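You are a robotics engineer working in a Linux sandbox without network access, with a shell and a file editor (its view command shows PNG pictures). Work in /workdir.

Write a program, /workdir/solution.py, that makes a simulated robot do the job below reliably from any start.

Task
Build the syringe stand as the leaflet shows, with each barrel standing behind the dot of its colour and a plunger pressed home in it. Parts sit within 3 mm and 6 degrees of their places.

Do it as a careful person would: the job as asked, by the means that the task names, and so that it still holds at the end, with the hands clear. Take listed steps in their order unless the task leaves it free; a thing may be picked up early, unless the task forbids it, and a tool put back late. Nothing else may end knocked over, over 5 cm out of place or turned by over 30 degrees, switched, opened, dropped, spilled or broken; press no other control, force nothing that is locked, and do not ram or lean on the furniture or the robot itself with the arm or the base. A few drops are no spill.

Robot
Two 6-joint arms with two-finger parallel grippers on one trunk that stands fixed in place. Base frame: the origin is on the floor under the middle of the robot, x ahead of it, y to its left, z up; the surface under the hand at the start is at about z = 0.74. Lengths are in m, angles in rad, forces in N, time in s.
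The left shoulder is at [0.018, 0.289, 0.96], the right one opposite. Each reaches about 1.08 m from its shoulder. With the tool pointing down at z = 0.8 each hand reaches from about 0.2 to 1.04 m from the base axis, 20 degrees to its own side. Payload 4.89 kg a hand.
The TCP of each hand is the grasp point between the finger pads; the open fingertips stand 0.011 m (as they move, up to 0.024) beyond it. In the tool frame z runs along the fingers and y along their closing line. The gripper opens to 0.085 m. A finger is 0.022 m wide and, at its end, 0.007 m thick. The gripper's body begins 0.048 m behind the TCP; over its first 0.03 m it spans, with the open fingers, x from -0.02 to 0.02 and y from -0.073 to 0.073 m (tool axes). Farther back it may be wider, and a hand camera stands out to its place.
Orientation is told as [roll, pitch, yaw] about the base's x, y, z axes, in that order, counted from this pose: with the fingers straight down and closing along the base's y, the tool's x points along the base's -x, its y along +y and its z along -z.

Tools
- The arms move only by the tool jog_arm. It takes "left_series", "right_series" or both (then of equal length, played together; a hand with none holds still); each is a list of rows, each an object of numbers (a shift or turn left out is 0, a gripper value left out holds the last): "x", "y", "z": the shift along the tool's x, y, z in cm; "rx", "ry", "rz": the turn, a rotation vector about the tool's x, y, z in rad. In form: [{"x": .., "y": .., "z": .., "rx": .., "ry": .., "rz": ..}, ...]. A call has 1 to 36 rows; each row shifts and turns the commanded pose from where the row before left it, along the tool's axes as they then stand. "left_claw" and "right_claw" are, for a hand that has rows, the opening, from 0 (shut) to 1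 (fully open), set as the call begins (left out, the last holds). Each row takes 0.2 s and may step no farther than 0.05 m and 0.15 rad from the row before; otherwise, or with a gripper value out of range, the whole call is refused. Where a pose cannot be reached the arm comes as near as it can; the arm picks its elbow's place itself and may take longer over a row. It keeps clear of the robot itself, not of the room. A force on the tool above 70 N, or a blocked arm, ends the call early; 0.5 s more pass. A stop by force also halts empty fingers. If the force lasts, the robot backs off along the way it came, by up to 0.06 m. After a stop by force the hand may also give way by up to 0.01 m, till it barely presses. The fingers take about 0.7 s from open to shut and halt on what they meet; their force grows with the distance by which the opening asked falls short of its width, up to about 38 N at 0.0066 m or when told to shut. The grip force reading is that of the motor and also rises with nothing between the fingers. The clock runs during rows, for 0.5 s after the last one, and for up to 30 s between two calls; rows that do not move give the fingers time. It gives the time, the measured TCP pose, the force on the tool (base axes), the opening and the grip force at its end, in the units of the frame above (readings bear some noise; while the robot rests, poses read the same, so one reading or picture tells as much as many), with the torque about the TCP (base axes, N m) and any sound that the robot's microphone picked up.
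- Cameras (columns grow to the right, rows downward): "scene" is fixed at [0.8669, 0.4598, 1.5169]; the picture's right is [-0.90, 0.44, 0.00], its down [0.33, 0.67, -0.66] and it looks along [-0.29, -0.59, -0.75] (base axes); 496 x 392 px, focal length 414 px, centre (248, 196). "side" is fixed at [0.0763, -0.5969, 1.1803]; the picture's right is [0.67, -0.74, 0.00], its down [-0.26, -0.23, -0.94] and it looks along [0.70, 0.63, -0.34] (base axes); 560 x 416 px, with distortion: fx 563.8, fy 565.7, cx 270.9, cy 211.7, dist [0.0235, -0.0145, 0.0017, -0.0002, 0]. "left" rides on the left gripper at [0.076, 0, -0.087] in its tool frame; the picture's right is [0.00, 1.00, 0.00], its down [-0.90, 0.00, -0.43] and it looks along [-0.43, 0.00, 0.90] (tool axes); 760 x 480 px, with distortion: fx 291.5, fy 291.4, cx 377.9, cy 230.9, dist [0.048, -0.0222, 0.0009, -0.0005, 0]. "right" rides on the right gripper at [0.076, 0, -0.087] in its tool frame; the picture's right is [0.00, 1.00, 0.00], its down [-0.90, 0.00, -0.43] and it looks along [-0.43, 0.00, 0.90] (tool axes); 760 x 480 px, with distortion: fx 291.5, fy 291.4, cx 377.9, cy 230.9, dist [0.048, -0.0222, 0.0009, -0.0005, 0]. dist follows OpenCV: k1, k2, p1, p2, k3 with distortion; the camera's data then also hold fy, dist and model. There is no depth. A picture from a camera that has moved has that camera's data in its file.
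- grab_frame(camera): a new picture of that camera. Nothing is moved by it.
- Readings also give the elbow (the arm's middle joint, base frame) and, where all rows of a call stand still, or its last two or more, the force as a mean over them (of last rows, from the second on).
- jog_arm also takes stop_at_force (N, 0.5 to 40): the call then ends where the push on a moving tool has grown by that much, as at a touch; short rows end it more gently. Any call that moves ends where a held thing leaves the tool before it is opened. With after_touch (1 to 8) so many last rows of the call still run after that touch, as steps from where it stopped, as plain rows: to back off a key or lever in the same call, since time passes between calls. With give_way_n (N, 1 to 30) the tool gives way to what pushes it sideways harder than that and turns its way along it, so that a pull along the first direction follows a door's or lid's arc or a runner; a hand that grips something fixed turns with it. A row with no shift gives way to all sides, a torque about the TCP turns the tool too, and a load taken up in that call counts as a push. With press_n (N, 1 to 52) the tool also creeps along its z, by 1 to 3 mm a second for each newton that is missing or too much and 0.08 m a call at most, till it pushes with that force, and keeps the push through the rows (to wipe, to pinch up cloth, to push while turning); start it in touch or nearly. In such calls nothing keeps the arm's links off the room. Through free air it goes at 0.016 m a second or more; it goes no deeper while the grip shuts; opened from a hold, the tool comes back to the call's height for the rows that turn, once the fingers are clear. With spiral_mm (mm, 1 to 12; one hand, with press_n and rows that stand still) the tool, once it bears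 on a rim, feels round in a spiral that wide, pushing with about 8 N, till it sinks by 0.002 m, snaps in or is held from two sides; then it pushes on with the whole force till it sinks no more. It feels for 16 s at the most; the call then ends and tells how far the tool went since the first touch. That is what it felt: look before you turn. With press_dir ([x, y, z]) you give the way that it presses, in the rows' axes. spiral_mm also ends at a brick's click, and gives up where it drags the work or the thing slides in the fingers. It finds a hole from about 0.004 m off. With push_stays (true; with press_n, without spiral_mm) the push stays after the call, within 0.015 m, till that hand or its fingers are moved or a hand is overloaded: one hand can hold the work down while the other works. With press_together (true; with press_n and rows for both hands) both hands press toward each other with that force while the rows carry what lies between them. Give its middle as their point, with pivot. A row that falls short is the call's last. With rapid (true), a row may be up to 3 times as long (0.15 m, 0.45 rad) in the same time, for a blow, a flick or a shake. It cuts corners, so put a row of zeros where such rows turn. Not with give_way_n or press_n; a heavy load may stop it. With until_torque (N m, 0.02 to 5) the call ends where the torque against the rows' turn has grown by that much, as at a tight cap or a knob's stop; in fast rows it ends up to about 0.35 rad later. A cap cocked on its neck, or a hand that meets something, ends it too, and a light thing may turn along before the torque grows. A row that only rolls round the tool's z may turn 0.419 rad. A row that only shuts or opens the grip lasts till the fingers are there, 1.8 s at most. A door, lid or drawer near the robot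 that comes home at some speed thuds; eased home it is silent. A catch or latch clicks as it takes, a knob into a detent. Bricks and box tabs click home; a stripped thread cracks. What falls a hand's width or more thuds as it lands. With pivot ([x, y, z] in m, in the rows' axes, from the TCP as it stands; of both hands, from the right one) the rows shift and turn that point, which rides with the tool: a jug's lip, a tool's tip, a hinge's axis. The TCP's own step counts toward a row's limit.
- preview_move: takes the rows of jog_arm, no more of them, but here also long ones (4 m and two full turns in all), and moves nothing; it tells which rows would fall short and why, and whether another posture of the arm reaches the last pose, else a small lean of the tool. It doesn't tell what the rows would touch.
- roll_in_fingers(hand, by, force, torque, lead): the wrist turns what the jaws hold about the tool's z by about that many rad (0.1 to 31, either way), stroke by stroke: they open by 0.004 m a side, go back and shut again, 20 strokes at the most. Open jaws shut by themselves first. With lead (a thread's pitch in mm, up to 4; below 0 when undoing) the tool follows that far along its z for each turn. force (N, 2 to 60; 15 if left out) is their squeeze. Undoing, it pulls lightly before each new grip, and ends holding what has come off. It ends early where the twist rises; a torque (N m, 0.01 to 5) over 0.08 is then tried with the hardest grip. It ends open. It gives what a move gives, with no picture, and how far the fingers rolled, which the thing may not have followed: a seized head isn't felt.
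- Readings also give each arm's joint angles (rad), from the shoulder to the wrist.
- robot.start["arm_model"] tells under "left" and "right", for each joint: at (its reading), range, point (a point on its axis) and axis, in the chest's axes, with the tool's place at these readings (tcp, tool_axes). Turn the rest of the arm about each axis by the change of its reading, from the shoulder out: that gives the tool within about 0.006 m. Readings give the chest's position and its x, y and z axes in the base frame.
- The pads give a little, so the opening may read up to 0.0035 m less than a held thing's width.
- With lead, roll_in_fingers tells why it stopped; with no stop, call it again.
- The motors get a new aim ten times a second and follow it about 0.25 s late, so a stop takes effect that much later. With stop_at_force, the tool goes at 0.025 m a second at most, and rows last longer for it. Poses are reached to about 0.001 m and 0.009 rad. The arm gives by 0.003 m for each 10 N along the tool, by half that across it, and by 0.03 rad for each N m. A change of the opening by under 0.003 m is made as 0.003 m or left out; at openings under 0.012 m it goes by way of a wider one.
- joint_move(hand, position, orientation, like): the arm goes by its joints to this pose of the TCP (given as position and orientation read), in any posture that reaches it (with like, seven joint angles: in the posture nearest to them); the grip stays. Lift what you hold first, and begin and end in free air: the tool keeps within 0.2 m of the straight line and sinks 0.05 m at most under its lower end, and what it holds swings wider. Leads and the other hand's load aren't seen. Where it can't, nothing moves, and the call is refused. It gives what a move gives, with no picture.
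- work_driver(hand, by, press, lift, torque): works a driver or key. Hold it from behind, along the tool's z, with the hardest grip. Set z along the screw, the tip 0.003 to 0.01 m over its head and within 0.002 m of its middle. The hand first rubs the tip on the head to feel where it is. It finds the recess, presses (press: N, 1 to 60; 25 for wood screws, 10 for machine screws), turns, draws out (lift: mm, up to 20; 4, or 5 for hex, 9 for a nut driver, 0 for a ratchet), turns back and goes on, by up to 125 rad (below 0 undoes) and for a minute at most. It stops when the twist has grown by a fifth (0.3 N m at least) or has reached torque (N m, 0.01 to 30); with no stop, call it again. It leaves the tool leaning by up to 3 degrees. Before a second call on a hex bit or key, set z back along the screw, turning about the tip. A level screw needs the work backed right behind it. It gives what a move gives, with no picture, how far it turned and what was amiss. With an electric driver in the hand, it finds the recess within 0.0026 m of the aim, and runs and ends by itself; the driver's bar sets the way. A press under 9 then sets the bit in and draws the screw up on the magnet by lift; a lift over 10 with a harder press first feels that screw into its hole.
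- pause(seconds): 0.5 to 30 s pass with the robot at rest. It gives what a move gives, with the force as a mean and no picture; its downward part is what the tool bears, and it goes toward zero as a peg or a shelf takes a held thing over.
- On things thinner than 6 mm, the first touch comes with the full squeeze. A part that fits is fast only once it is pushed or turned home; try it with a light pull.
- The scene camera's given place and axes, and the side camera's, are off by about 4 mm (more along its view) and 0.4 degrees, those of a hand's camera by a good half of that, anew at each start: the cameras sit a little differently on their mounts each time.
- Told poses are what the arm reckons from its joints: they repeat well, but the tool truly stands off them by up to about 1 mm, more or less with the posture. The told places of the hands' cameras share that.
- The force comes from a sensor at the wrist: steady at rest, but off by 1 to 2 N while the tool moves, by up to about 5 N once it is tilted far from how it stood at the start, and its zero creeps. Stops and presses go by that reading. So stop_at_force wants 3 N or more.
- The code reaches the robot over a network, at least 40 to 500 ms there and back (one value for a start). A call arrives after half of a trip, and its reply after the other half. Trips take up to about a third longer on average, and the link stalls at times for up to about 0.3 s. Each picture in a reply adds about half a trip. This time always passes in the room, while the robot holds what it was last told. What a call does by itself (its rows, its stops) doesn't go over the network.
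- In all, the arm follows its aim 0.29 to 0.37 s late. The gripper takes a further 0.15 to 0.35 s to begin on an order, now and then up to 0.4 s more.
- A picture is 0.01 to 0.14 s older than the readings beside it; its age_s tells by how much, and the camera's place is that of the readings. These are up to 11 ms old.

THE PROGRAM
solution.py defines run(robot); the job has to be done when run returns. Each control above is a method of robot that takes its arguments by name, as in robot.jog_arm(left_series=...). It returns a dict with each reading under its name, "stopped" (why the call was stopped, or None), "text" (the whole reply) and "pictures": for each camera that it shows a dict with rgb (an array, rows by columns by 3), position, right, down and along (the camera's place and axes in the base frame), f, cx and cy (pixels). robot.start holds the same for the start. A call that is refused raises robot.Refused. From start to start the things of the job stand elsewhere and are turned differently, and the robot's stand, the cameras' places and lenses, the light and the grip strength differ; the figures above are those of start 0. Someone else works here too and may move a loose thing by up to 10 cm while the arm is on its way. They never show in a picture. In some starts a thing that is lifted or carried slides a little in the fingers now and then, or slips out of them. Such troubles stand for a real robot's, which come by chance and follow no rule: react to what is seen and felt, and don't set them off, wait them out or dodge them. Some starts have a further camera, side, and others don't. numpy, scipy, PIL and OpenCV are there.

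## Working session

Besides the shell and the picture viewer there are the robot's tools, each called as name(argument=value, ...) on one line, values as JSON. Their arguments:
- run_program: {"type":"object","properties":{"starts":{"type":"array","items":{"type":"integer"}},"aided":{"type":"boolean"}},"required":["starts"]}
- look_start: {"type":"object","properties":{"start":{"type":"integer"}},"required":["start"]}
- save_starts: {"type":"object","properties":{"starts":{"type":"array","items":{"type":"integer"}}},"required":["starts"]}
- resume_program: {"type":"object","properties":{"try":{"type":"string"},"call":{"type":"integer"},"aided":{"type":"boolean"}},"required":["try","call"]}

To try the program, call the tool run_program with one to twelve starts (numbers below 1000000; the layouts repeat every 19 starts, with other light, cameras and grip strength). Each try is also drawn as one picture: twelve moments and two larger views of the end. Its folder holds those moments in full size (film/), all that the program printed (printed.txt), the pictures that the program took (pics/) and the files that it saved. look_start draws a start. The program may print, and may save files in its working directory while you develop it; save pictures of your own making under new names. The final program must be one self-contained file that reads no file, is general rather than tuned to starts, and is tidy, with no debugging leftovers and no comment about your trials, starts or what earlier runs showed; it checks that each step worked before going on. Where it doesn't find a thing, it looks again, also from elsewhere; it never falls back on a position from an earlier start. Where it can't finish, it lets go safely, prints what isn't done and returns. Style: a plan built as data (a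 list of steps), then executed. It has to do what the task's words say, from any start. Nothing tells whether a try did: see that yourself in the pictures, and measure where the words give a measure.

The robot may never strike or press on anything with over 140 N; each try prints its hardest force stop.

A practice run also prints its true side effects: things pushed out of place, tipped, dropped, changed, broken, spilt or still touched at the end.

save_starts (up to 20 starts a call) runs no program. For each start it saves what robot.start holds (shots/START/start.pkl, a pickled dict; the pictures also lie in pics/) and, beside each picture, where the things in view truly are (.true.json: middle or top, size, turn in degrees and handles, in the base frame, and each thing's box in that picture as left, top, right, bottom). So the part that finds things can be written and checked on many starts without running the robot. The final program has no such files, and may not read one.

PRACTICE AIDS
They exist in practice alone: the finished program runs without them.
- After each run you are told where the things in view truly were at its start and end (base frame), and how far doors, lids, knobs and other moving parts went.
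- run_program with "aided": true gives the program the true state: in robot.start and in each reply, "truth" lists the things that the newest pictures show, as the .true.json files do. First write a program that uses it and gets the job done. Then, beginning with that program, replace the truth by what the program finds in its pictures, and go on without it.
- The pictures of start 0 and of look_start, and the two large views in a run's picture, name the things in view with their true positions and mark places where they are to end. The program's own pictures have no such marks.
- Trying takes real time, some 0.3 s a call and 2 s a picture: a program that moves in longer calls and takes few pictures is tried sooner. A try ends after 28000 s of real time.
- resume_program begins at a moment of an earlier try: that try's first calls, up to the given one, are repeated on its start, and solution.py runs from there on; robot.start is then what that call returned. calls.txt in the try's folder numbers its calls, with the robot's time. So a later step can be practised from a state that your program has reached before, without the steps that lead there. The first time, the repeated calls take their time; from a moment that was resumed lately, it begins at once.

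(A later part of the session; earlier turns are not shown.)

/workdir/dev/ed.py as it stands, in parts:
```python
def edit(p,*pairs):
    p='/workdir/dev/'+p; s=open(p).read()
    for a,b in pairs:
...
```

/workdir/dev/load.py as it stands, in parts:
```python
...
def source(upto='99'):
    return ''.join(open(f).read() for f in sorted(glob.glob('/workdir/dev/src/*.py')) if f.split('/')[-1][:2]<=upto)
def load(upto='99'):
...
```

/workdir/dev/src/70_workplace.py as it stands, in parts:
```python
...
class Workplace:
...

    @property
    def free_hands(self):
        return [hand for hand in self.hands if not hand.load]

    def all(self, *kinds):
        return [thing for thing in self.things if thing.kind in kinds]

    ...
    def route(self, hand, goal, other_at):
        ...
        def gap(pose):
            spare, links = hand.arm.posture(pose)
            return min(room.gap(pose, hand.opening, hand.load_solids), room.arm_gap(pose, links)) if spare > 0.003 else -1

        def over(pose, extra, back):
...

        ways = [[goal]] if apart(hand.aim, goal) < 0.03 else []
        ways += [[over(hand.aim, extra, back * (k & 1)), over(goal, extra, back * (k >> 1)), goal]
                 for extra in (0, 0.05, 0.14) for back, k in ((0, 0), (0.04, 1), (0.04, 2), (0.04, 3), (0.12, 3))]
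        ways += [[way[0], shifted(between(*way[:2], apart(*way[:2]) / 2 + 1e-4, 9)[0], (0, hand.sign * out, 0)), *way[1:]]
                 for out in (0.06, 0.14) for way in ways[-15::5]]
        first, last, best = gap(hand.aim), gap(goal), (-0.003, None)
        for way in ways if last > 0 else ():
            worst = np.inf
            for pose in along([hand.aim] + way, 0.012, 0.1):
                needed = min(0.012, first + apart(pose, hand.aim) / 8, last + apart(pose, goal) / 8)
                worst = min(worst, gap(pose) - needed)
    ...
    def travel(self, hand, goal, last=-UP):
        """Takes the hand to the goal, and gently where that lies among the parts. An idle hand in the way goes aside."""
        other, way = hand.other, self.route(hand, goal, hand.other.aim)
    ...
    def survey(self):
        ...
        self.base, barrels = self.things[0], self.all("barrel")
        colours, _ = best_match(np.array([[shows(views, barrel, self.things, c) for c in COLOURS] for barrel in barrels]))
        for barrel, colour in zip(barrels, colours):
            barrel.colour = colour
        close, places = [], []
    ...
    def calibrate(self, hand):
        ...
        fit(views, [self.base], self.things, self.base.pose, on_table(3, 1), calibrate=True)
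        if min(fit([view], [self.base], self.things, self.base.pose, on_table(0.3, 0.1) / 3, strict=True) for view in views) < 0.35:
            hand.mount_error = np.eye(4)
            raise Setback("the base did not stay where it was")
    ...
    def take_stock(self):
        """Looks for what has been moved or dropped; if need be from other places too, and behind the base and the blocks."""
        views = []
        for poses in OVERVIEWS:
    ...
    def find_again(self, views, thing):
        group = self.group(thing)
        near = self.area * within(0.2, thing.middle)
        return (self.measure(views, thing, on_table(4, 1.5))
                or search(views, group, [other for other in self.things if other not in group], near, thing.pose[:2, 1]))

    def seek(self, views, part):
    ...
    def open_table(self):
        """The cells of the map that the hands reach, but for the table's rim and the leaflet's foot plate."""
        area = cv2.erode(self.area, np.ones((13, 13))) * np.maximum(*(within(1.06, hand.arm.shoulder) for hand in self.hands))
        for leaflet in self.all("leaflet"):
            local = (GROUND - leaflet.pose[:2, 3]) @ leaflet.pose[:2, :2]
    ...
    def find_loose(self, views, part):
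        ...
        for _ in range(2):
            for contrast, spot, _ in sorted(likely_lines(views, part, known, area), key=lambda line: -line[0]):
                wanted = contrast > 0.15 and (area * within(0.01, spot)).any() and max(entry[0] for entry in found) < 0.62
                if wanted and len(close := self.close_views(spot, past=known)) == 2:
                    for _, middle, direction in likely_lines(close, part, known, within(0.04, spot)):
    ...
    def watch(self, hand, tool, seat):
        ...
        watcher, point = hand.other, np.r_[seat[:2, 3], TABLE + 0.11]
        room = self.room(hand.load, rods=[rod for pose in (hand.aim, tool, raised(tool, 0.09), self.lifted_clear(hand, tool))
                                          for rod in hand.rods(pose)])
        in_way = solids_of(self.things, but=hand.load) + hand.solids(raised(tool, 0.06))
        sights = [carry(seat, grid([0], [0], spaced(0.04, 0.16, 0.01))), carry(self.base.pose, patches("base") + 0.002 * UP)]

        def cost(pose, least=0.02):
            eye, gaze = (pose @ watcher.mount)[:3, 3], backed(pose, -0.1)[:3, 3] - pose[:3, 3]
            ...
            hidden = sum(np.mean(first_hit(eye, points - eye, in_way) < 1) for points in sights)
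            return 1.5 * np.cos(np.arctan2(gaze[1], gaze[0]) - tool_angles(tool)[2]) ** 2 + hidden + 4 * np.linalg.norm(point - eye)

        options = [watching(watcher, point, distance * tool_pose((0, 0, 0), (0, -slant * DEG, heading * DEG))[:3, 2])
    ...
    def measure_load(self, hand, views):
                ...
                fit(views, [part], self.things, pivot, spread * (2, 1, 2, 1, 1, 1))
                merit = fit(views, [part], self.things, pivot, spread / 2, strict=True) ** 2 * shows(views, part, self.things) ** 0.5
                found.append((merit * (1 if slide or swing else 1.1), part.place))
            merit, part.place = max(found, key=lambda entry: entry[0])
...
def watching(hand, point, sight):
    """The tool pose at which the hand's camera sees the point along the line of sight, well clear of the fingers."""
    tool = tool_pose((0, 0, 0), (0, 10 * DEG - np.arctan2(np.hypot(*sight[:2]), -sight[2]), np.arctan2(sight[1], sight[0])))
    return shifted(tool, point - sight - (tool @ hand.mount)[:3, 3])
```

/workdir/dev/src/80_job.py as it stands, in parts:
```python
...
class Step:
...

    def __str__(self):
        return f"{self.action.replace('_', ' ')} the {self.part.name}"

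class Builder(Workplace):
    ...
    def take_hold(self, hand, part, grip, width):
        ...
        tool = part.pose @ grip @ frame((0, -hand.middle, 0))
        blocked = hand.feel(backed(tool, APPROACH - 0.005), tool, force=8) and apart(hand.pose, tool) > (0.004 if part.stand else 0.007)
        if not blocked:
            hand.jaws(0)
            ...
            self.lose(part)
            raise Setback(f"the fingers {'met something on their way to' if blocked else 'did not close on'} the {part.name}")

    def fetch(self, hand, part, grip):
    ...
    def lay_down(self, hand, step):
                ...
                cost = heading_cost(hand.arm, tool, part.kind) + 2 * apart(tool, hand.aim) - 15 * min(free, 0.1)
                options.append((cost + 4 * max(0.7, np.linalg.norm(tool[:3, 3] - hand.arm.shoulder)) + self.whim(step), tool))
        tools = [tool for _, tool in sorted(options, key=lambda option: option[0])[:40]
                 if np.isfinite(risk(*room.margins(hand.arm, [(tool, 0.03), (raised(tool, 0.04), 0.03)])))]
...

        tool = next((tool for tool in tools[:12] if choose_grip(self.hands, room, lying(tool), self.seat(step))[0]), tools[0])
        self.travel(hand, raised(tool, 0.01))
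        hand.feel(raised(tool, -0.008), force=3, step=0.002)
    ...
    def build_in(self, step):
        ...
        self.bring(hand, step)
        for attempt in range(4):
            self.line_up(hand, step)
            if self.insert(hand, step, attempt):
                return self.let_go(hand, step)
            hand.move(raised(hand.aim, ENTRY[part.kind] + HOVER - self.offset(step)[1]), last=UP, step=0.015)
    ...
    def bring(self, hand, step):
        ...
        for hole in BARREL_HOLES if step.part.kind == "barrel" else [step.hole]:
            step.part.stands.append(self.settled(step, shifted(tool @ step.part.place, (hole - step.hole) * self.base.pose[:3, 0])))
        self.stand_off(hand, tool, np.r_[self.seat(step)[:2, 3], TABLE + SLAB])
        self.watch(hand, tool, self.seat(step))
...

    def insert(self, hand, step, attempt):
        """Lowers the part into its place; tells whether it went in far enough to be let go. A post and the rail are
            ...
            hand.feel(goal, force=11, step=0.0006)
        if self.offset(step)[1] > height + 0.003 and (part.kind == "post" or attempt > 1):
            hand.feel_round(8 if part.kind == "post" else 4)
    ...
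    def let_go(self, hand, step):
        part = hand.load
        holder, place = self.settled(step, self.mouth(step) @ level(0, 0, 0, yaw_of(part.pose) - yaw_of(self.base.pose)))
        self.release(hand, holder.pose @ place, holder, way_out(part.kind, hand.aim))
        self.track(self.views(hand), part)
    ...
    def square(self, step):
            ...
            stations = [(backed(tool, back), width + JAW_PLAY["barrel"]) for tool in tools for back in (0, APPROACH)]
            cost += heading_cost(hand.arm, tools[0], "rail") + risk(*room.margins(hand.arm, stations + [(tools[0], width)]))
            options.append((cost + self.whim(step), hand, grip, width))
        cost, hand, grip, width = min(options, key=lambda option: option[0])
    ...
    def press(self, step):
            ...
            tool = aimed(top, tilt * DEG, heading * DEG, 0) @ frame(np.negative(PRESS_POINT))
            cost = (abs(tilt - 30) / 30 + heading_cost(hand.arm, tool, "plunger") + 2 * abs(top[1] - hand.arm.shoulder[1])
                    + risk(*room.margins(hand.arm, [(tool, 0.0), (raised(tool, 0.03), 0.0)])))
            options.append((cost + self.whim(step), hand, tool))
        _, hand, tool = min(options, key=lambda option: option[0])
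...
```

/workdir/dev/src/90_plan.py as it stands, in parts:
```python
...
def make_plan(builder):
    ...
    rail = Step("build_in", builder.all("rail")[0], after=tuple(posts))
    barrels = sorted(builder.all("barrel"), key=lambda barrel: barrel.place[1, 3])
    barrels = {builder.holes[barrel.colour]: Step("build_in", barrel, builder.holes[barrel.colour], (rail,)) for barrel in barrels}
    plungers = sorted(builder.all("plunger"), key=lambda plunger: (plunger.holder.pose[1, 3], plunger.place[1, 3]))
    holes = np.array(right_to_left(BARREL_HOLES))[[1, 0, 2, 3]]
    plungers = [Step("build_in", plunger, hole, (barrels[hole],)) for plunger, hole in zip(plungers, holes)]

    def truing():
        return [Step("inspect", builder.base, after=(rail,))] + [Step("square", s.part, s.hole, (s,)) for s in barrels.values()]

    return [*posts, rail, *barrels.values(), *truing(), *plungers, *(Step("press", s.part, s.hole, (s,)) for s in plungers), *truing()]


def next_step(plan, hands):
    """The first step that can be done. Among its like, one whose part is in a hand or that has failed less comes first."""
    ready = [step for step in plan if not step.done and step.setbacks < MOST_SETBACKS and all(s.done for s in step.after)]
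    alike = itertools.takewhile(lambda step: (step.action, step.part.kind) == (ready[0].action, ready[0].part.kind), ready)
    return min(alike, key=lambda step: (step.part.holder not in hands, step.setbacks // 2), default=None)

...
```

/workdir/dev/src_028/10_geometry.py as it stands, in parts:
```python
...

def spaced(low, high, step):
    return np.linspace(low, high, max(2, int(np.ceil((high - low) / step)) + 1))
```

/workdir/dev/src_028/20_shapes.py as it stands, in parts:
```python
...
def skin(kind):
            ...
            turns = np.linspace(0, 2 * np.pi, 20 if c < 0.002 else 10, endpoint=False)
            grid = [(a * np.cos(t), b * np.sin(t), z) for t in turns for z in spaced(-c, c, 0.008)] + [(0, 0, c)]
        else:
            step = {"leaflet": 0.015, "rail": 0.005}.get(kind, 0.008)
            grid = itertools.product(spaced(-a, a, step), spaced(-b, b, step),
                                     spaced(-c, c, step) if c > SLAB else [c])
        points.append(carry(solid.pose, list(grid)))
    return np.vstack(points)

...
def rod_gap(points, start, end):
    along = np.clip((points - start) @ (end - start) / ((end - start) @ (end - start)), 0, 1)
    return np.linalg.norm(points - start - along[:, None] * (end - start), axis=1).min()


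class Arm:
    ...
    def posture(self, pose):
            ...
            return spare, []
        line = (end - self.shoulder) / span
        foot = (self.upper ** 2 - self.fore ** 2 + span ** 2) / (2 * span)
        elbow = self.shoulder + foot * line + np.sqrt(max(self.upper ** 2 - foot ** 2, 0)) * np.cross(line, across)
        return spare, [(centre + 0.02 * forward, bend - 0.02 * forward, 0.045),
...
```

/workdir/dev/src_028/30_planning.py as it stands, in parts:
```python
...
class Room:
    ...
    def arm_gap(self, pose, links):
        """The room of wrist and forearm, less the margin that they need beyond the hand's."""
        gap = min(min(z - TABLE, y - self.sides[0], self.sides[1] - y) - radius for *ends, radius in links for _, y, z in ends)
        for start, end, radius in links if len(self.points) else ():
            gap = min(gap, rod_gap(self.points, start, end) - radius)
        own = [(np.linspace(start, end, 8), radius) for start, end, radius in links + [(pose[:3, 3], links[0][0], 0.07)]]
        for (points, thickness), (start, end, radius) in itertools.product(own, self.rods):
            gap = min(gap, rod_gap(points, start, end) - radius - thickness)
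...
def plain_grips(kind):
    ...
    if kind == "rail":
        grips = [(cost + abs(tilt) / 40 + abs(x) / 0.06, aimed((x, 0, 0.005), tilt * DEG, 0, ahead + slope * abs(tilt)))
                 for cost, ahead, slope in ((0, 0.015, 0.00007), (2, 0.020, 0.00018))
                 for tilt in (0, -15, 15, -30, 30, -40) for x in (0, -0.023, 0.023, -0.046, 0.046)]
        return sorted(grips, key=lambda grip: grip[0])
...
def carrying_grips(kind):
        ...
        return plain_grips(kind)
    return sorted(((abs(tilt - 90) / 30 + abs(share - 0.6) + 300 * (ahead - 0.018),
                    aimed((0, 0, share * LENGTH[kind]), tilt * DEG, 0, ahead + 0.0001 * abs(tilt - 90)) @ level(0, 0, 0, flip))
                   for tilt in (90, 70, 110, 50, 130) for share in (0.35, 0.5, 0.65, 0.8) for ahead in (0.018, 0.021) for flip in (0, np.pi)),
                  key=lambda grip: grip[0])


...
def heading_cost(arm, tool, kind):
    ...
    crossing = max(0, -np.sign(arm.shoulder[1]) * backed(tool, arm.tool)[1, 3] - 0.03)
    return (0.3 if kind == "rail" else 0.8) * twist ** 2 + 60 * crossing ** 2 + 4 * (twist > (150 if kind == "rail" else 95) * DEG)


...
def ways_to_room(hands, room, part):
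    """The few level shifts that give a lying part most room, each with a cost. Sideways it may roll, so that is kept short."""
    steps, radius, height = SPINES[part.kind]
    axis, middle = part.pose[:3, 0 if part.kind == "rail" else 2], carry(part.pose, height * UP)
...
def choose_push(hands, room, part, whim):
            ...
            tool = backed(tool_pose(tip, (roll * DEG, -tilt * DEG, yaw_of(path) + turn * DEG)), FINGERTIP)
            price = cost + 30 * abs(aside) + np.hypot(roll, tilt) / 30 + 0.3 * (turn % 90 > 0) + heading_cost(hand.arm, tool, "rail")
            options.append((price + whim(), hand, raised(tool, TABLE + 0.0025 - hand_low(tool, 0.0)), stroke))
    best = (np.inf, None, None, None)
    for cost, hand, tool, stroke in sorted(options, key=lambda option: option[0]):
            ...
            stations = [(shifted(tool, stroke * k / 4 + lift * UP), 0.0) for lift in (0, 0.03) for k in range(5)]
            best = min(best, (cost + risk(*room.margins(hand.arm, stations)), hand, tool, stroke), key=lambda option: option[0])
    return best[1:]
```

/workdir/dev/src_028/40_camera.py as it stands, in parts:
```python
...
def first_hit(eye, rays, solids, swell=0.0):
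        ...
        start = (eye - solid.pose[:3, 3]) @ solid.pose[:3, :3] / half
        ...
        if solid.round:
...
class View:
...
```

```bash
cd /workdir/dev; rm -rf src_pre; cp -r src src_pre; cat > /tmp/tidy.py <<'EOF'
import sys; sys.path.insert(0,'/workdir/dev')
from ed import edit, span
edit('src/20_shapes.py',
('''            grid = [(a * np.cos(t), b * np.sin(t), z) for t in turns for z in spaced(-c, c, 0.008)] + [(0, 0, c)]
        else:
            step = {"leaflet": 0.015, "rail": 0.005}.get(kind, 0.008)
            grid = itertools.product(spaced(-a, a, step), spaced(-b, b, step),
                                     spaced(-c, c, step) if c > SLAB else [c])
        points.append(carry(solid.pose, list(grid)))
''','''            local = [(a * np.cos(t), b * np.sin(t), z) for t in turns for z in spaced(-c, c, 0.008)] + [(0, 0, c)]
        else:
            step = {"leaflet": 0.015, "rail": 0.005}.get(kind, 0.008)
            local = grid(spaced(-a, a, step), spaced(-b, b, step), spaced(-c, c, step) if c > SLAB else [c])
        points.append(carry(solid.pose, local))
'''),
('''    along = np.clip((points - start) @ (end - start) / ((end - start) @ (end - start)), 0, 1)
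    return np.linalg.norm(points - start - along[:, None] * (end - start), axis=1).min()
''','''    share = np.clip((points - start) @ (end - start) / ((end - start) @ (end - start)), 0, 1)
    return np.linalg.norm(points - start - share[:, None] * (end - start), axis=1).min()
'''),
('''        line = (end - self.shoulder) / span
''','''        toward = (end - self.shoulder) / span
'''),
('''self.shoulder + foot * line + np.sqrt(max(self.upper ** 2 - foot ** 2, 0)) * np.cross(line, across)''',
 '''self.shoulder + foot * toward + np.sqrt(max(self.upper ** 2 - foot ** 2, 0)) * np.cross(toward, across)'''))
edit('src/10_geometry.py',
('''def spaced(low, high, step):
    return np.linspace(low, high, max(2, int(np.ceil((high - low) / step)) + 1))
''','''def spaced(low, high, step):
    return np.linspace(low, high, max(2, int(np.ceil((high - low) / step)) + 1))


def grid(xs, ys, zs):
    return np.array(list(itertools.product(xs, ys, zs)))


def first(option):
    """The cost or merit by which an option is ranked."""
    return option[0]
'''))
edit('src/30_planning.py',
('''        gap = min(min(z - TABLE, y - self.sides[0], self.sides[1] - y) - radius for *ends, radius in links for _, y, z in ends)
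''','''        gap = min(min(z - TABLE, y - self.sides[0], self.sides[1] - y) - radius
                  for *ends, radius in links for _, y, z in ends)
'''),
('''        own = [(np.linspace(start, end, 8), radius) for start, end, radius in links + [(pose[:3, 3], links[0][0], 0.07)]]
''','''        gripper = (pose[:3, 3], links[0][0], 0.07)
        own = [(np.linspace(start, end, 8), radius) for start, end, radius in links + [gripper]]
'''),
('''        grips = [(cost + abs(tilt) / 40 + abs(x) / 0.06, aimed((x, 0, 0.005), tilt * DEG, 0, ahead + slope * abs(tilt)))
''','''        grips = [(cost + abs(tilt) / 40 + abs(x) / 0.06,
                  aimed((x, 0, 0.005), tilt * DEG, 0, ahead + slope * abs(tilt)))
'''),
('''    return sorted(((abs(tilt - 90) / 30 + abs(share - 0.6) + 300 * (ahead - 0.018),
                    aimed((0, 0, share * LENGTH[kind]), tilt * DEG, 0, ahead + 0.0001 * abs(tilt - 90)) @ level(0, 0, 0, flip))
                   for tilt in (90, 70, 110, 50, 130) for share in (0.35, 0.5, 0.65, 0.8) for ahead in (0.018, 0.021) for flip in (0, np.pi)),
                  key=lambda grip: grip[0])
''','''    grips = []
    for tilt, share, ahead in itertools.product((90, 70, 110, 50, 130), (0.35, 0.5, 0.65, 0.8), (0.018, 0.021)):
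        cost = abs(tilt - 90) / 30 + abs(share - 0.6) + 300 * (ahead - 0.018)
        tool = aimed((0, 0, share * LENGTH[kind]), tilt * DEG, 0, ahead + 0.0001 * abs(tilt - 90))
        grips += [(cost, tool @ level(0, 0, 0, flip)) for flip in (0, np.pi)]
    return sorted(grips, key=lambda grip: grip[0])
'''),
('''    return (0.3 if kind == "rail" else 0.8) * twist ** 2 + 60 * crossing ** 2 + 4 * (twist > (150 if kind == "rail" else 95) * DEG)
''','''    weight, limit = (0.3, 150 * DEG) if kind == "rail" else (0.8, 95 * DEG)
    return weight * twist ** 2 + 60 * crossing ** 2 + 4 * (twist > limit)
'''),
('''    """The few level shifts that give a lying part most room, each with a cost. Sideways it may roll, so that is kept short."""
''','''    """The few level shifts that give a lying part most room, each with a cost. Sideways it may roll, so those shifts
    are kept short."""
'''),
('''            price = cost + 30 * abs(aside) + np.hypot(roll, tilt) / 30 + 0.3 * (turn % 90 > 0) + heading_cost(hand.arm, tool, "rail")
            options.append((price + whim(), hand,''','''            price = cost + 30 * abs(aside) + np.hypot(roll, tilt) / 30 + 0.3 * (turn % 90 > 0)
            price += heading_cost(hand.arm, tool, "rail")
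            options.append((price + whim(), hand,'''),
('''            best = min(best, (cost + risk(*room.margins(hand.arm, stations)), hand, tool, stroke), key=lambda option: option[0])
''','''            best = min(best, (cost + risk(*room.margins(hand.arm, stations)), hand, tool, stroke), key=lambda option: option[0])
'''))
edit('src/40_camera.py',
('''        along = rays @ solid.pose[:3, :3] / half + 1e-9
        enter, leave = (-np.sign(along) - start) / along, (np.sign(along) - start) / along
        if solid.round:
            a, b = (along[:, :2] ** 2).sum(axis=1), along[:, :2] @ start[:2]
''','''        way = rays @ solid.pose[:3, :3] / half + 1e-9
        enter, leave = (-np.sign(way) - start) / way, (np.sign(way) - start) / way
        if solid.round:
            a, b = (way[:, :2] ** 2).sum(axis=1), way[:, :2] @ start[:2]
'''),
('''        rays = np.dstack([(pixels - self.centre) / self.focal, np.ones(pixels.shape[:2])]).reshape(-1, 3) @ self.pose[:3, :3].T
''','''        rays = np.dstack([(pixels - self.centre) / self.focal, np.ones(pixels.shape[:2])])
        rays = rays.reshape(-1, 3) @ self.pose[:3, :3].T
'''))
edit('src/45_fit.py',
('''        for first, second in itertools.combinations(range(8), 2):
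            start, end = corners[first], corners[second]
''','''        for one, other in itertools.combinations(range(8), 2):
            start, end = corners[one], corners[other]
'''),
('if first ^ second in (1, 2, 4)','if one ^ other in (1, 2, 4)'),
('''            for side in (-1, 1):
                turn = np.arctan2(local_eye[1], local_eye[0]) + side * np.arccos(min(1, radius / np.hypot(*local_eye[:2])))
''','''            to_tangent = np.arccos(min(1, radius / np.hypot(*local_eye[:2])))
            for turn in np.arctan2(local_eye[1], local_eye[0]) + np.array([-to_tangent, to_tangent]):
'''),
('''    along = np.einsum("npk,nk->np", motion, directions)
    along /= np.linalg.norm(along, axis=1, keepdims=True) + 1e-12
    across = along[:, ::-1] * (-1, 1)
''','''    tangent = np.einsum("npk,nk->np", motion, directions)
    tangent /= np.linalg.norm(tangent, axis=1, keepdims=True) + 1e-12
    across = tangent[:, ::-1] * (-1, 1)
'''),
('spots + k * along[:, None]','spots + k * tangent[:, None]'),
('''            merit = cv2.GaussianBlur(np.float32(np.minimum(contrast / CLEAR_EDGE, 1.5)), (0, 0), 3 * scatter + 1, sigmaY=0.01)
''','''            merit = np.float32(np.minimum(contrast / CLEAR_EDGE, 1.5))
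            merit = cv2.GaussianBlur(merit, (0, 0), 3 * scatter + 1, sigmaY=0.01)
'''),
('''            trials = chance.normal(''','''            guesses = chance.normal('''),
('(trials @ lever.T + reach)','(guesses @ lever.T + reach)'),
('((trials + prior) ** 2)','((guesses + prior) ** 2)'),
('step = trials[scores.argmax()]','step = guesses[scores.argmax()]'),
('''        corners = carry(solid.pose, np.array(list(itertools.product((-a, a), (-b, b), (-c, c)))))
''','''        corners = carry(solid.pose, grid((-a, a), (-b, b), (-c, c)))
'''))
edit('src/50_search.py',
('''# The coloured length of a loose part: points along it, its half width, and the height of its middle in the part's frame.
SPINES = {"post": (np.linspace(-0.026, 0.026, 7), 0.009, 0.0305), "barrel": (np.linspace(-0.039, 0.039, 9), 0.0085, 0.072),
''','''# The coloured length of a loose part: points along it, its half width, and its middle's height in the part's frame.
SPINES = {"post": (np.linspace(-0.026, 0.026, 7), 0.009, 0.0305),
          "barrel": (np.linspace(-0.039, 0.039, 9), 0.0085, 0.072),
'''),
('''    along, across = x * np.cos(yaw) + y * np.sin(yaw), x * np.sin(yaw) - y * np.cos(yaw)
    beyond = np.maximum(abs(along) - length / 2, abs(across) - width / 2)
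''','''    lengthwise, across = x * np.cos(yaw) + y * np.sin(yaw), x * np.sin(yaw) - y * np.cos(yaw)
    beyond = np.maximum(abs(lengthwise) - length / 2, abs(across) - width / 2)
'''),
('''    scores = np.array([cv2.filter2D(ground, -1, face_template(thing.kind, yaw), borderType=cv2.BORDER_CONSTANT) for yaw in yaws])
    best, poses = scores.max(axis=0) * area, []
''','''    scores = np.array([cv2.filter2D(ground, -1, face_template(thing.kind, yaw), borderType=cv2.BORDER_CONSTANT)
                       for yaw in yaws])
    to_origin = frame((0, -width / 2 * (thing.kind == "leaflet"), 0))
    best, poses = scores.max(axis=0) * area, []
'''),
('''TABLE, yaw) @ frame((0, -width / 2 * (thing.kind == "leaflet"), 0)))''','''TABLE, yaw) @ to_origin)'''),
('''        return (points[..., 2].min(axis=1) > TABLE + 0.003) * look_up(area, (points.mean(axis=1)[:, :2] - GROUND[0, 0]) / CELL) * propped
''','''        over_area = look_up(area, (points.mean(axis=1)[:, :2] - GROUND[0, 0]) / CELL)
        return (points[..., 2].min(axis=1) > TABLE + 0.003) * over_area * propped
'''),
('''        ends = colour([middles[:, None] + np.outer((-1, 1), spine[-1] + BEYOND[part.kind]) * directions[:, None]] * len(views))
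        contrast = pooled(contrast, points).mean(axis=1) - 0.25 * ends.mean(axis=(0, 2))
''','''        ends = middles[:, None] + np.outer((-1, 1), spine[-1] + BEYOND[part.kind]) * directions[:, None]
        contrast = pooled(contrast, points).mean(axis=1) - 0.25 * colour([ends] * len(views)).mean(axis=(0, 2))
'''),
('''        rests = low > -0.006 and (low < 0.003 and not inclined or any(touch(part, other) for other in scene if other is not part))
''','''        rests = low > -0.006 and (low < 0.003 and not inclined
                                  or any(touch(part, other) for other in scene if other is not part))
'''),
('''def grid(xs, ys, zs):
    return np.array(list(itertools.product(xs, ys, zs)))


''',''),
('''    dots = [carry(base.pose, grid((x - 0.002, x + 0.002), (DOT_ROW - 0.002, DOT_ROW + 0.002), [SLAB])) for x in BARREL_HOLES]
''','''    dots = [carry(base.pose, grid((x - 0.002, x + 0.002), (DOT_ROW - 0.002, DOT_ROW + 0.002), [SLAB]))
            for x in BARREL_HOLES]
'''))
edit('src/60_hand.py',
('''        return tool_pose(self.arm_error + self.readings[self.side + "_position"], self.readings[self.side + "_orientation"])
''','''        position, angles = self.readings[self.side + "_position"], self.readings[self.side + "_orientation"]
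        return tool_pose(self.arm_error + position, angles)
'''),
('''        for first in range(0, len(poses), 36):
            way = [self.aim] + poses[first:first + 36]
            steps = [inverse(a) @ b for a, b in zip(way, way[1:])]
            rows = [dict(zip(("x", "y", "z", "rx", "ry", "rz"),
                             [*map(float, step[:3, 3] * 100), *map(float, Rotation.from_matrix(step[:3, :3]).as_rotvec())]))
                    for step in steps]
''','''        for done in range(0, len(poses), MOST_ROWS):
            way = [self.aim] + poses[done:done + MOST_ROWS]
            rows = [jog_row(inverse(a) @ b) for a, b in zip(way, way[1:])]
'''),
('''            self.aim = self.pose if "measured one" in stopped else nearest_on_way(way, self.pose) if stopped else way[-1]
''','''            if not stopped:
                self.aim = way[-1]
            else:
                self.aim = self.pose if "measured one" in stopped else nearest_on_way(way, self.pose)
'''),
('''class Setback(Exception):''','''MOST_ROWS = 36


class Setback(Exception):'''),
('''def nearest_on_way(way, pose):''','''def jog_row(step):
    numbers = np.r_[step[:3, 3] * 100, Rotation.from_matrix(step[:3, :3]).as_rotvec()]
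    return dict(zip(("x", "y", "z", "rx", "ry", "rz"), map(float, numbers)))


def nearest_on_way(way, pose):'''))
edit('src/70_workplace.py',
('''            return min(room.gap(pose, hand.opening, hand.load_solids), room.arm_gap(pose, links)) if spare > 0.003 else -1
''','''            if spare <= 0.003:
                return -1
            return min(room.gap(pose, hand.opening, hand.load_solids), room.arm_gap(pose, links))
'''),
('''        ways = [[goal]] if apart(hand.aim, goal) < 0.03 else []
''','''        def bowed(way, out):
            halfway = between(*way[:2], apart(*way[:2]) / 2 + 1e-4, 9)[0]
            return [way[0], shifted(halfway, (0, hand.sign * out, 0)), *way[1:]]

        ways = [[goal]] if apart(hand.aim, goal) < 0.03 else []
'''),
('''        ways += [[way[0], shifted(between(*way[:2], apart(*way[:2]) / 2 + 1e-4, 9)[0], (0, hand.sign * out, 0)), *way[1:]]
                 for out in (0.06, 0.14) for way in ways[-15::5]]
        first, last, best = gap(hand.aim), gap(goal), (-0.003, None)
        for way in ways if last > 0 else ():
''','''        ways += [bowed(way, out) for out in (0.06, 0.14) for way in ways[-15::5]]
        at_start, at_goal, best = gap(hand.aim), gap(goal), (-0.003, None)
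        for way in ways if at_goal > 0 else ():
'''),
('first + apart(pose, hand.aim) / 8, last + apart(pose, goal) / 8','at_start + apart(pose, hand.aim) / 8, at_goal + apart(pose, goal) / 8'),
('''        """Takes the hand to the goal, and gently where that lies among the parts. An idle hand in the way goes aside."""''',
 '''        """Takes the hand to the goal, gently where that lies among the parts. An idle hand in the way goes aside."""'''),
('''        colours, _ = best_match(np.array([[shows(views, barrel, self.things, c) for c in COLOURS] for barrel in barrels]))
        for barrel, colour in zip(barrels, colours):
''','''        hues = np.array([[shows(views, barrel, self.things, colour) for colour in COLOURS] for barrel in barrels])
        for barrel, colour in zip(barrels, best_match(hues)[0]):
'''),
('''        if min(fit([view], [self.base], self.things, self.base.pose, on_table(0.3, 0.1) / 3, strict=True) for view in views) < 0.35:
''','''        still = on_table(0.3, 0.1) / 3
        if min(fit([view], [self.base], self.things, self.base.pose, still, strict=True) for view in views) < 0.35:
'''),
('''        """Looks for what has been moved or dropped; if need be from other places too, and behind the base and the blocks."""
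''','''        """Looks for what has been moved or dropped; if need be from other places too, and behind base and blocks."""
'''),
('''        near = self.area * within(0.2, thing.middle)
        return (self.measure(views, thing, on_table(4, 1.5))
                or search(views, group, [other for other in self.things if other not in group], near, thing.pose[:2, 1]))
''','''        others, near = [other for other in self.things if other not in group], self.area * within(0.2, thing.middle)
        return self.measure(views, thing, on_table(4, 1.5)) or search(views, group, others, near, thing.pose[:2, 1])
'''),
('''        area = cv2.erode(self.area, np.ones((13, 13))) * np.maximum(*(within(1.06, hand.arm.shoulder) for hand in self.hands))
''','''        in_reach = np.maximum(*(within(1.06, hand.arm.shoulder) for hand in self.hands))
        area = cv2.erode(self.area, np.ones((13, 13))) * in_reach
'''),
('''sorted(likely_lines(views, part, known, area), key=lambda line: -line[0]):
                wanted = contrast > 0.15 and (area * within(0.01, spot)).any() and max(entry[0] for entry in found) < 0.62
''','''sorted(likely_lines(views, part, known, area), key=rank, reverse=True):
                wanted = contrast > 0.15 and (area * within(0.01, spot)).any() and max(map(rank, found)) < 0.62
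'''),
('''        room = self.room(hand.load, rods=[rod for pose in (hand.aim, tool, raised(tool, 0.09), self.lifted_clear(hand, tool))
                                          for rod in hand.rods(pose)])
''','''        swept = (hand.aim, tool, raised(tool, 0.09), self.lifted_clear(hand, tool))
        room = self.room(hand.load, rods=[rod for pose in swept for rod in hand.rods(pose)])
'''),
('''        sights = [carry(seat, grid([0], [0], spaced(0.04, 0.16, 0.01))), carry(self.base.pose, patches("base") + 0.002 * UP)]
''','''        sights = [carry(seat, grid([0], [0], spaced(0.04, 0.16, 0.01))),
                  carry(self.base.pose, patches("base") + 0.002 * UP)]
'''),
('''            return 1.5 * np.cos(np.arctan2(gaze[1], gaze[0]) - tool_angles(tool)[2]) ** 2 + hidden + 4 * np.linalg.norm(point - eye)
''','''            in_line = np.cos(np.arctan2(gaze[1], gaze[0]) - tool_angles(tool)[2]) ** 2
            return 1.5 * in_line + hidden + 4 * np.linalg.norm(point - eye)
'''),
('''                merit = fit(views, [part], self.things, pivot, spread / 2, strict=True) ** 2 * shows(views, part, self.things) ** 0.5
''','''                quality = fit(views, [part], self.things, pivot, spread / 2, strict=True)
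                merit = quality ** 2 * shows(views, part, self.things) ** 0.5
'''),
('''    tool = tool_pose((0, 0, 0), (0, 10 * DEG - np.arctan2(np.hypot(*sight[:2]), -sight[2]), np.arctan2(sight[1], sight[0])))
''','''    slant, heading = np.arctan2(np.hypot(*sight[:2]), -sight[2]), np.arctan2(sight[1], sight[0])
    tool = tool_pose((0, 0, 0), (0, 10 * DEG - slant, heading))
'''))
edit('src/80_job.py',
('''        blocked = hand.feel(backed(tool, APPROACH - 0.005), tool, force=8) and apart(hand.pose, tool) > (0.004 if part.stand else 0.007)
''','''        touched = hand.feel(backed(tool, APPROACH - 0.005), tool, force=8)
        blocked = touched and apart(hand.pose, tool) > (0.004 if part.stand else 0.007)
'''),
('''            raise Setback(f"the fingers {'met something on their way to' if blocked else 'did not close on'} the {part.name}")
''','''            trouble = "met something on their way to" if blocked else "did not close on"
            raise Setback(f"the fingers {trouble} the {part.name}")
'''),
('''                options.append((cost + 4 * max(0.7, np.linalg.norm(tool[:3, 3] - hand.arm.shoulder)) + self.whim(step), tool))
''','''                cost += 4 * max(0.7, np.linalg.norm(tool[:3, 3] - hand.arm.shoulder))
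                options.append((cost + self.whim(step), tool))
'''),
('''        tool = next((tool for tool in tools[:12] if choose_grip(self.hands, room, lying(tool), self.seat(step))[0]), tools[0])
''','''        handy = (tool for tool in tools[:12] if choose_grip(self.hands, room, lying(tool), self.seat(step))[0])
        tool = next(handy, tools[0])
'''),
('''        for attempt in range(4):
            self.line_up(hand, step)
            if self.insert(hand, step, attempt):
''','''        for misses in range(4):
            self.line_up(hand, step)
            if self.insert(hand, step, misses):
'''),
('''            step.part.stands.append(self.settled(step, shifted(tool @ step.part.place, (hole - step.hole) * self.base.pose[:3, 0])))
''','''            in_hole = shifted(tool @ step.part.place, (hole - step.hole) * self.base.pose[:3, 0])
            step.part.stands.append(self.settled(step, in_hole))
'''),
('''        for attempt in range(4):
            hover = raised(self.seated_tool(hand, step), ENTRY[step.part.kind] + HOVER)
            if attempt and apart(hover, hand.pose) < 0.003 and turn_between(hover, hand.pose) < 0.6 * (1 + attempt) * DEG:
''','''        for moves in range(4):
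            hover = raised(self.seated_tool(hand, step), ENTRY[step.part.kind] + HOVER)
            if moves and apart(hover, hand.pose) < 0.003 and turn_between(hover, hand.pose) < 0.6 * (1 + moves) * DEG:
'''),
('def insert(self, hand, step, attempt):','def insert(self, hand, step, misses):'),
('(part.kind == "post" or attempt > 1)','(part.kind == "post" or misses > 1)'),
('''        holder, place = self.settled(step, self.mouth(step) @ level(0, 0, 0, yaw_of(part.pose) - yaw_of(self.base.pose)))
''','''        turn = yaw_of(part.pose) - yaw_of(self.base.pose)
        holder, place = self.settled(step, self.mouth(step) @ level(0, 0, 0, turn))
'''),
('''            cost += heading_cost(hand.arm, tools[0], "rail") + risk(*room.margins(hand.arm, stations + [(tools[0], width)]))
''','''            stations.append((tools[0], width))
            cost += heading_cost(hand.arm, tools[0], "rail") + risk(*room.margins(hand.arm, stations))
'''),
('''            cost = (abs(tilt - 30) / 30 + heading_cost(hand.arm, tool, "plunger") + 2 * abs(top[1] - hand.arm.shoulder[1])
                    + risk(*room.margins(hand.arm, [(tool, 0.0), (raised(tool, 0.03), 0.0)])))
''','''            cost = abs(tilt - 30) / 30 + heading_cost(hand.arm, tool, "plunger")
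            cost += 2 * abs(top[1] - hand.arm.shoulder[1])
            cost += risk(*room.margins(hand.arm, [(tool, 0.0), (raised(tool, 0.03), 0.0)]))
'''))
edit('src/90_plan.py',
('''    barrels = sorted(builder.all("barrel"), key=lambda barrel: barrel.place[1, 3])
    barrels = {builder.holes[barrel.colour]: Step("build_in", barrel, builder.holes[barrel.colour], (rail,)) for barrel in barrels}
''','''    barrels = sorted(builder.all("barrel"), key=lambda barrel: barrel.place[1, 3])
    barrels = [Step("build_in", barrel, builder.holes[barrel.colour], (rail,)) for barrel in barrels]
    barrel_at = {step.hole: step for step in barrels}
'''),
('(barrels[hole],)','(barrel_at[hole],)'),
('''
    def truing():
        return [Step("inspect", builder.base, after=(rail,))] + [Step("square", s.part, s.hole, (s,)) for s in barrels.values()]

    return [*posts, rail, *barrels.values(), *truing(), *plungers, *(Step("press", s.part, s.hole, (s,)) for s in plungers), *truing()]
''','''    presses = [Step("press", step.part, step.hole, (step,)) for step in plungers]

    def truing():
        squarings = [Step("square", step.part, step.hole, (step,)) for step in barrels]
        return [Step("inspect", builder.base, after=(rail,)), *squarings]

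    return [*posts, rail, *barrels, *truing(), *plungers, *presses, *truing()]
'''),
('''    """The first step that can be done. Among its like, one whose part is in a hand or that has failed less comes first."""
    ready = [step for step in plan if not step.done and step.setbacks < MOST_SETBACKS and all(s.done for s in step.after)]
    alike = itertools.takewhile(lambda step: (step.action, step.part.kind) == (ready[0].action, ready[0].part.kind), ready)
''','''    """The first step that can be done. Among its like, one whose part is in a hand or that failed less goes first."""
    ready = [step for step in plan
             if not step.done and step.setbacks < MOST_SETBACKS and all(other.done for other in step.after)]
    alike = itertools.takewhile(lambda step: step.sort == ready[0].sort, ready)
'''))
edit('src/80_job.py',
('''    def __str__(self):
''','''    @property
    def sort(self):
        return self.action, self.part.kind

    def __str__(self):
'''))
edit('src/10_geometry.py',('def first(option):','def rank(option):'))
import re,glob
for p in glob.glob('/workdir/dev/src/*.py'):
    s=open(p).read()
    s=re.sub(r'key=lambda (\w+): \1\[0\]\)',r'key=rank)',s)
    s=re.sub(r'^( *)# -{60,} (.*)$',lambda m:m.group(1)+'# '+'-'*(80-len(m.group(1)))+' '+m.group(2),s,flags=re.M)
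    open(p,'w').write(s)
EOF
python /tmp/tidy.py && grep -n '.\{121,\}' src/*.py; grep -n 'key=' src/*.py | cut -c1-170; ./build.sh final; wc -l ../solution.py
```

```text
src/30_planning.py:65:                best = max(best, (min(gap, 0.005) - cost, shift), key=rank)
src/30_planning.py:87:        return sorted(grips, key=rank)
src/30_planning.py:103:    return sorted(grips, key=rank)
src/30_planning.py:217:    return sorted(((-100 * freedom(way)[0], way) for way in ways), key=rank)[:10]
src/30_planning.py:235:    for cost, hand, tool, stroke in sorted(options, key=rank):
src/30_planning.py:238:            best = min(best, (cost + risk(*room.margins(hand.arm, stations)), hand, tool, stroke), key=rank)
src/50_search.py:59:    return cv2.fillConvexPoly(0 * bare, cv2.convexHull(max(outlines, key=cv2.contourArea)), 1)
src/50_search.py:169:        best = max(best, (merit, part.place), key=rank)
src/50_search.py:235:    order = max(itertools.permutations(range(4)), key=lambda order: table[range(4), order].sum())
src/50_search.py:256:    merit, thing.place = max(found, key=rank)
src/60_hand.py:127:    nearest = min([way[0]] + along(way, 0.0005, 0.01), key=lambda p: apart(p, pose) + 0.05 * turn_between(p, pose))
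src/70_workplace.py:88:            best = max(best, (worst, way), key=rank)
src/70_workplace.py:194:        hand = min(self.free_hands, key=lambda hand: -hand.sign * point[1])
src/70_workplace.py:202:        for tool, _ in sorted(goals, key=hidden)[:2]:
src/70_workplace.py:220:        merit, thing.place = max(found, key=rank)
src/70_workplace.py:306:            for contrast, spot, _ in sorted(likely_lines(views, part, known, area), key=rank, reverse=True):
src/70_workplace.py:312:        merit, part.place = max(found, key=rank)
src/70_workplace.py:338:        for price, pose in sorted(((cost(pose), pose) for pose in options), key=rank):
src/70_workplace.py:384:            merit, part.place = max(found, key=rank)
src/80_job.py:53:            offset = min(carry(mate.pose, grid(BARREL_HOLES, [0], [0])) - seat[:3, 3], key=np.linalg.norm) / 2
src/80_job.py:137:        tools = [tool for _, tool in sorted(options, key=rank)[:40]
src/80_job.py:316:        cost, hand, grip, width = min(options, key=rank)
src/80_job.py:339:        _, hand, tool = min(options, key=rank)
src/80_job.py:369:        for hand in sorted(self.hands, key=lambda hand: hand.load is not None):
src/90_plan.py:10:        return sorted(holes, key=lambda x: carry(builder.base.pose, (x, 0, 0))[1])
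src/90_plan.py:12:    posts = sorted(builder.all("post"), key=lambda post: post.pose[1, 3])
src/90_plan.py:15:    barrels = sorted(builder.all("barrel"), key=lambda barrel: barrel.place[1, 3])
src/90_plan.py:18:    plungers = sorted(builder.all("plunger"), key=lambda plunger: (plunger.holder.pose[1, 3], plunger.place[1, 3]))
src/90_plan.py:35:    return min(alike, key=lambda step: (step.part.holder not in hands, step.setbacks // 2), default=None)
2099 ../solution.py
```

```bash
cd /workdir; cat > /tmp/lint.py <<'EOF'
import symtable, builtins, ast, re, collections
src=open('/workdir/solution.py').read()
top=symtable.symtable(src,'s','exec')
G={s.get_name() for s in top.get_symbols() if s.is_assigned() or s.is_imported() or s.is_namespace()}
def walk(t,path):
    for s in t.get_symbols():
        n=s.get_name()
        if t is not top and t.get_type()=='function' or str(t.get_type()).endswith('FUNCTION'):
            if s.is_global() and n not in G and not hasattr(builtins,n): print('UNDEF',path,n)
            if s.is_local() and n in G: print('SHADOW',path,n)
            if s.is_local() and not s.is_referenced() and n not in('_','self') and not any(c.lookup(n).is_free() for c in t.get_children() if n in c.get_identifiers()): print('UNUSED',path,n)
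    for c in t.get_children(): walk(c,path+'.'+c.get_name())
walk(top,'')
words=collections.Counter(re.findall(r'\w+',src))
for n in ast.walk(ast.parse(src)):
    if isinstance(n,(ast.FunctionDef,ast.ClassDef)) and words[n.name]<2: print('NEVER',n.name)
for n in G:
    if words[n]<2: print('NEVER',n)
print(re.findall(r'.*\b(?:trial|run \d|start \d|tried|debug|TODO)\b.*',src))
EOF
python /tmp/lint.py; cd dev; time python t_plan.py 0 12 2>&1 | tail -15
```

```text
SHADOW .level x
SHADOW .level y
UNUSED .along step
UNUSED .along turn
SHADOW .box x
SHADOW .box y
SHADOW .placed_solids kind
UNUSED .placed_solids pose
UNUSED .solids_of but
SHADOW .skin kind
UNUSED .gripper_solids pose
UNUSED .touch.genexpr .0
UNUSED .Room.arm_gap.genexpr .0
SHADOW .Room.arm_gap.genexpr _
SHADOW .Room.arm_gap.genexpr y
UNUSED .Room.margins arm
SHADOW .Room.margins _
UNUSED .Room.margins.genexpr .0
SHADOW .Room.margins.genexpr _
UNUSED .Room.slide_out.genexpr .0
UNUSED .Room.slide_out.genexpr .0
SHADOW .plain_grips kind
SHADOW .plain_grips x
UNUSED .plain_grips.genexpr .0
SHADOW .carrying_grips kind
UNUSED .carrying_grips cost
UNUSED .carrying_grips tool
SHADOW .grip_height kind
SHADOW .release_height kind
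SHADOW .pick_stations kind
UNUSED .pick_stations shut
SHADOW .way_out kind
SHADOW .place_stations kind
SHADOW .seat_turns kind
SHADOW .placing_risk kind
SHADOW .heading_cost kind
SHADOW .choose_grip kind
UNUSED .ways_to_room heading
UNUSED .ways_to_room least
UNUSED .ways_to_room.freedom.genexpr .0
UNUSED .ways_to_room.genexpr .0
UNUSED .ways_to_room.genexpr .0
SHADOW .choose_push _
UNUSED .View.depths.genexpr .0
SHADOW .creases kind
SHADOW .creases x
SHADOW .creases y
UNUSED .creases.genexpr .0
SHADOW .outline _
UNUSED .outline.genexpr .0
UNUSED .edge_samples.genexpr .0
UNUSED .edge_samples.genexpr .0
UNUSED .edge_samples.genexpr .0
UNUSED .nearest_edges.genexpr .0
UNUSED .fit scene
UNUSED .fit here
SHADOW .fit _
UNUSED .fit.genexpr .0
UNUSED .fit.genexpr k
UNUSED .ground_map.genexpr .0
SHADOW .face_template kind
SHADOW .face_template _
SHADOW .face_template x
SHADOW .face_template y
UNUSED .likely_poses ground
SHADOW .likely_lines _
UNUSED .likely_lines.pooled points
UNUSED .likely_lines.pooled pixels
UNUSED .likely_lines.genexpr .0
UNUSED .fit_loose.genexpr .0
UNUSED .colour_share colour
UNUSED .colour_share points
UNUSED .colour_share solids
SHADOW .patches kind
UNUSED .hiding thing
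UNUSED .covers_bore.genexpr .0
UNUSED .covers_bore.genexpr .0
UNUSED .dot_colours views
UNUSED .dot_colours base
UNUSED .dot_colours scene
SHADOW .dot_colours x
UNUSED .dot_colours dot
SHADOW .Hand.move _
SHADOW .Hand.jaws _
UNUSED .kit block
SHADOW .kit kind
UNUSED .Workplace.__init__ readings
UNUSED .Workplace.all kinds
UNUSED .Workplace.room without
UNUSED .Workplace.route over
UNUSED .Workplace.route bowed
UNUSED .Workplace.travel.genexpr .0
SHADOW .Workplace.vantage _
UNUSED .Workplace.survey.genexpr .0
UNUSED .Workplace.calibrate.genexpr .0
UNUSED .Workplace.close_views goal
SHADOW .Workplace.close_views _
SHADOW .Workplace.measure_standing x
SHADOW .Workplace.measure_standing y
UNUSED .Workplace.take_stock.genexpr .0
UNUSED .Workplace.open_table.genexpr .0
SHADOW .Workplace.find_loose _
UNUSED .Workplace.watch.cost.genexpr .0
UNUSED .Workplace.watch.genexpr .0
SHADOW .Builder.lay_down _
UNUSED .Builder.lay_down.genexpr .0
UNUSED .Builder.build_in.genexpr .0
SHADOW .Builder.pick_up _
UNUSED .Builder.inspect step
UNUSED .Builder.square.genexpr .0
SHADOW .Builder.press _
UNUSED .make_plan barrel_at
SHADOW .make_plan.right_to_left.lambda x
UNUSED .next_step.genexpr .0
UNUSED .reopen.genexpr .0
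UNUSED .execute.genexpr .0
UNUSED .execute.genexpr .0
SHADOW .execute.genexpr _
UNUSED .run.genexpr .0
SHADOW .run.genexpr _
UNUSED .run.genexpr .0
NEVER run
NEVER __str__
NEVER run
['        it is tried with the thing turned about its axis."""', 'PRESS_FORCES = (14, 24, 38)         # tried in turn until the plunger snaps', '        """A random cost, so that a step that has failed is tried in another way."""']
0 29s 305 r0.0 t30 9>12 w-102/39|l0.0 t30 -18>-18 w108/39|l0.0 t15 -85>-78 w138/39|l0.0 t45 27>-78 w93/39|r0.0 t45 69>-33 w-72/39|l0.0 t40 27>12 w93/39|r0.0 t40 24>12 w-102/39|sqr21 t0|sql21 t0|sqr21 t0|sqr21 t0|r0.0 t50 9>12 w-87/39|r0.0 t50 9>12 w-87/43|l0.0 t45 -3>-18 w108/39|l0.0 t45 -3>-18 w108/42|sqr21 t0|sql21 t0|sqr21 t0|sqr21 t0
12 26s 314 r0.0 t30 -2>6 w-81/39|l0.0 t30 -7>-9 w84/39|l0.0 t30 -62>-84 w114/39|l0.0 t50 38>-39 w84/39|r0.0 t50 80>-2 w-74/39|l0.0 t40 -7>6 w69/39|r0.0 t40 -2>6 w-81/39|sqr17 t70|sql21 t30|sqr17 t70|sql21 t45|r0.0 t50 13>6 w-81/39|r0.0 t50 -2>6 w-81/43|l0.0 t50 -7>-9 w84/39|l0.0 t50 -7>-9 w84/42|sqr17 t70|sql21 t45|sqr17 t70|sqr17 t70
real	0m55.950s
user	0m55.928s
sys	0m0.079s
```

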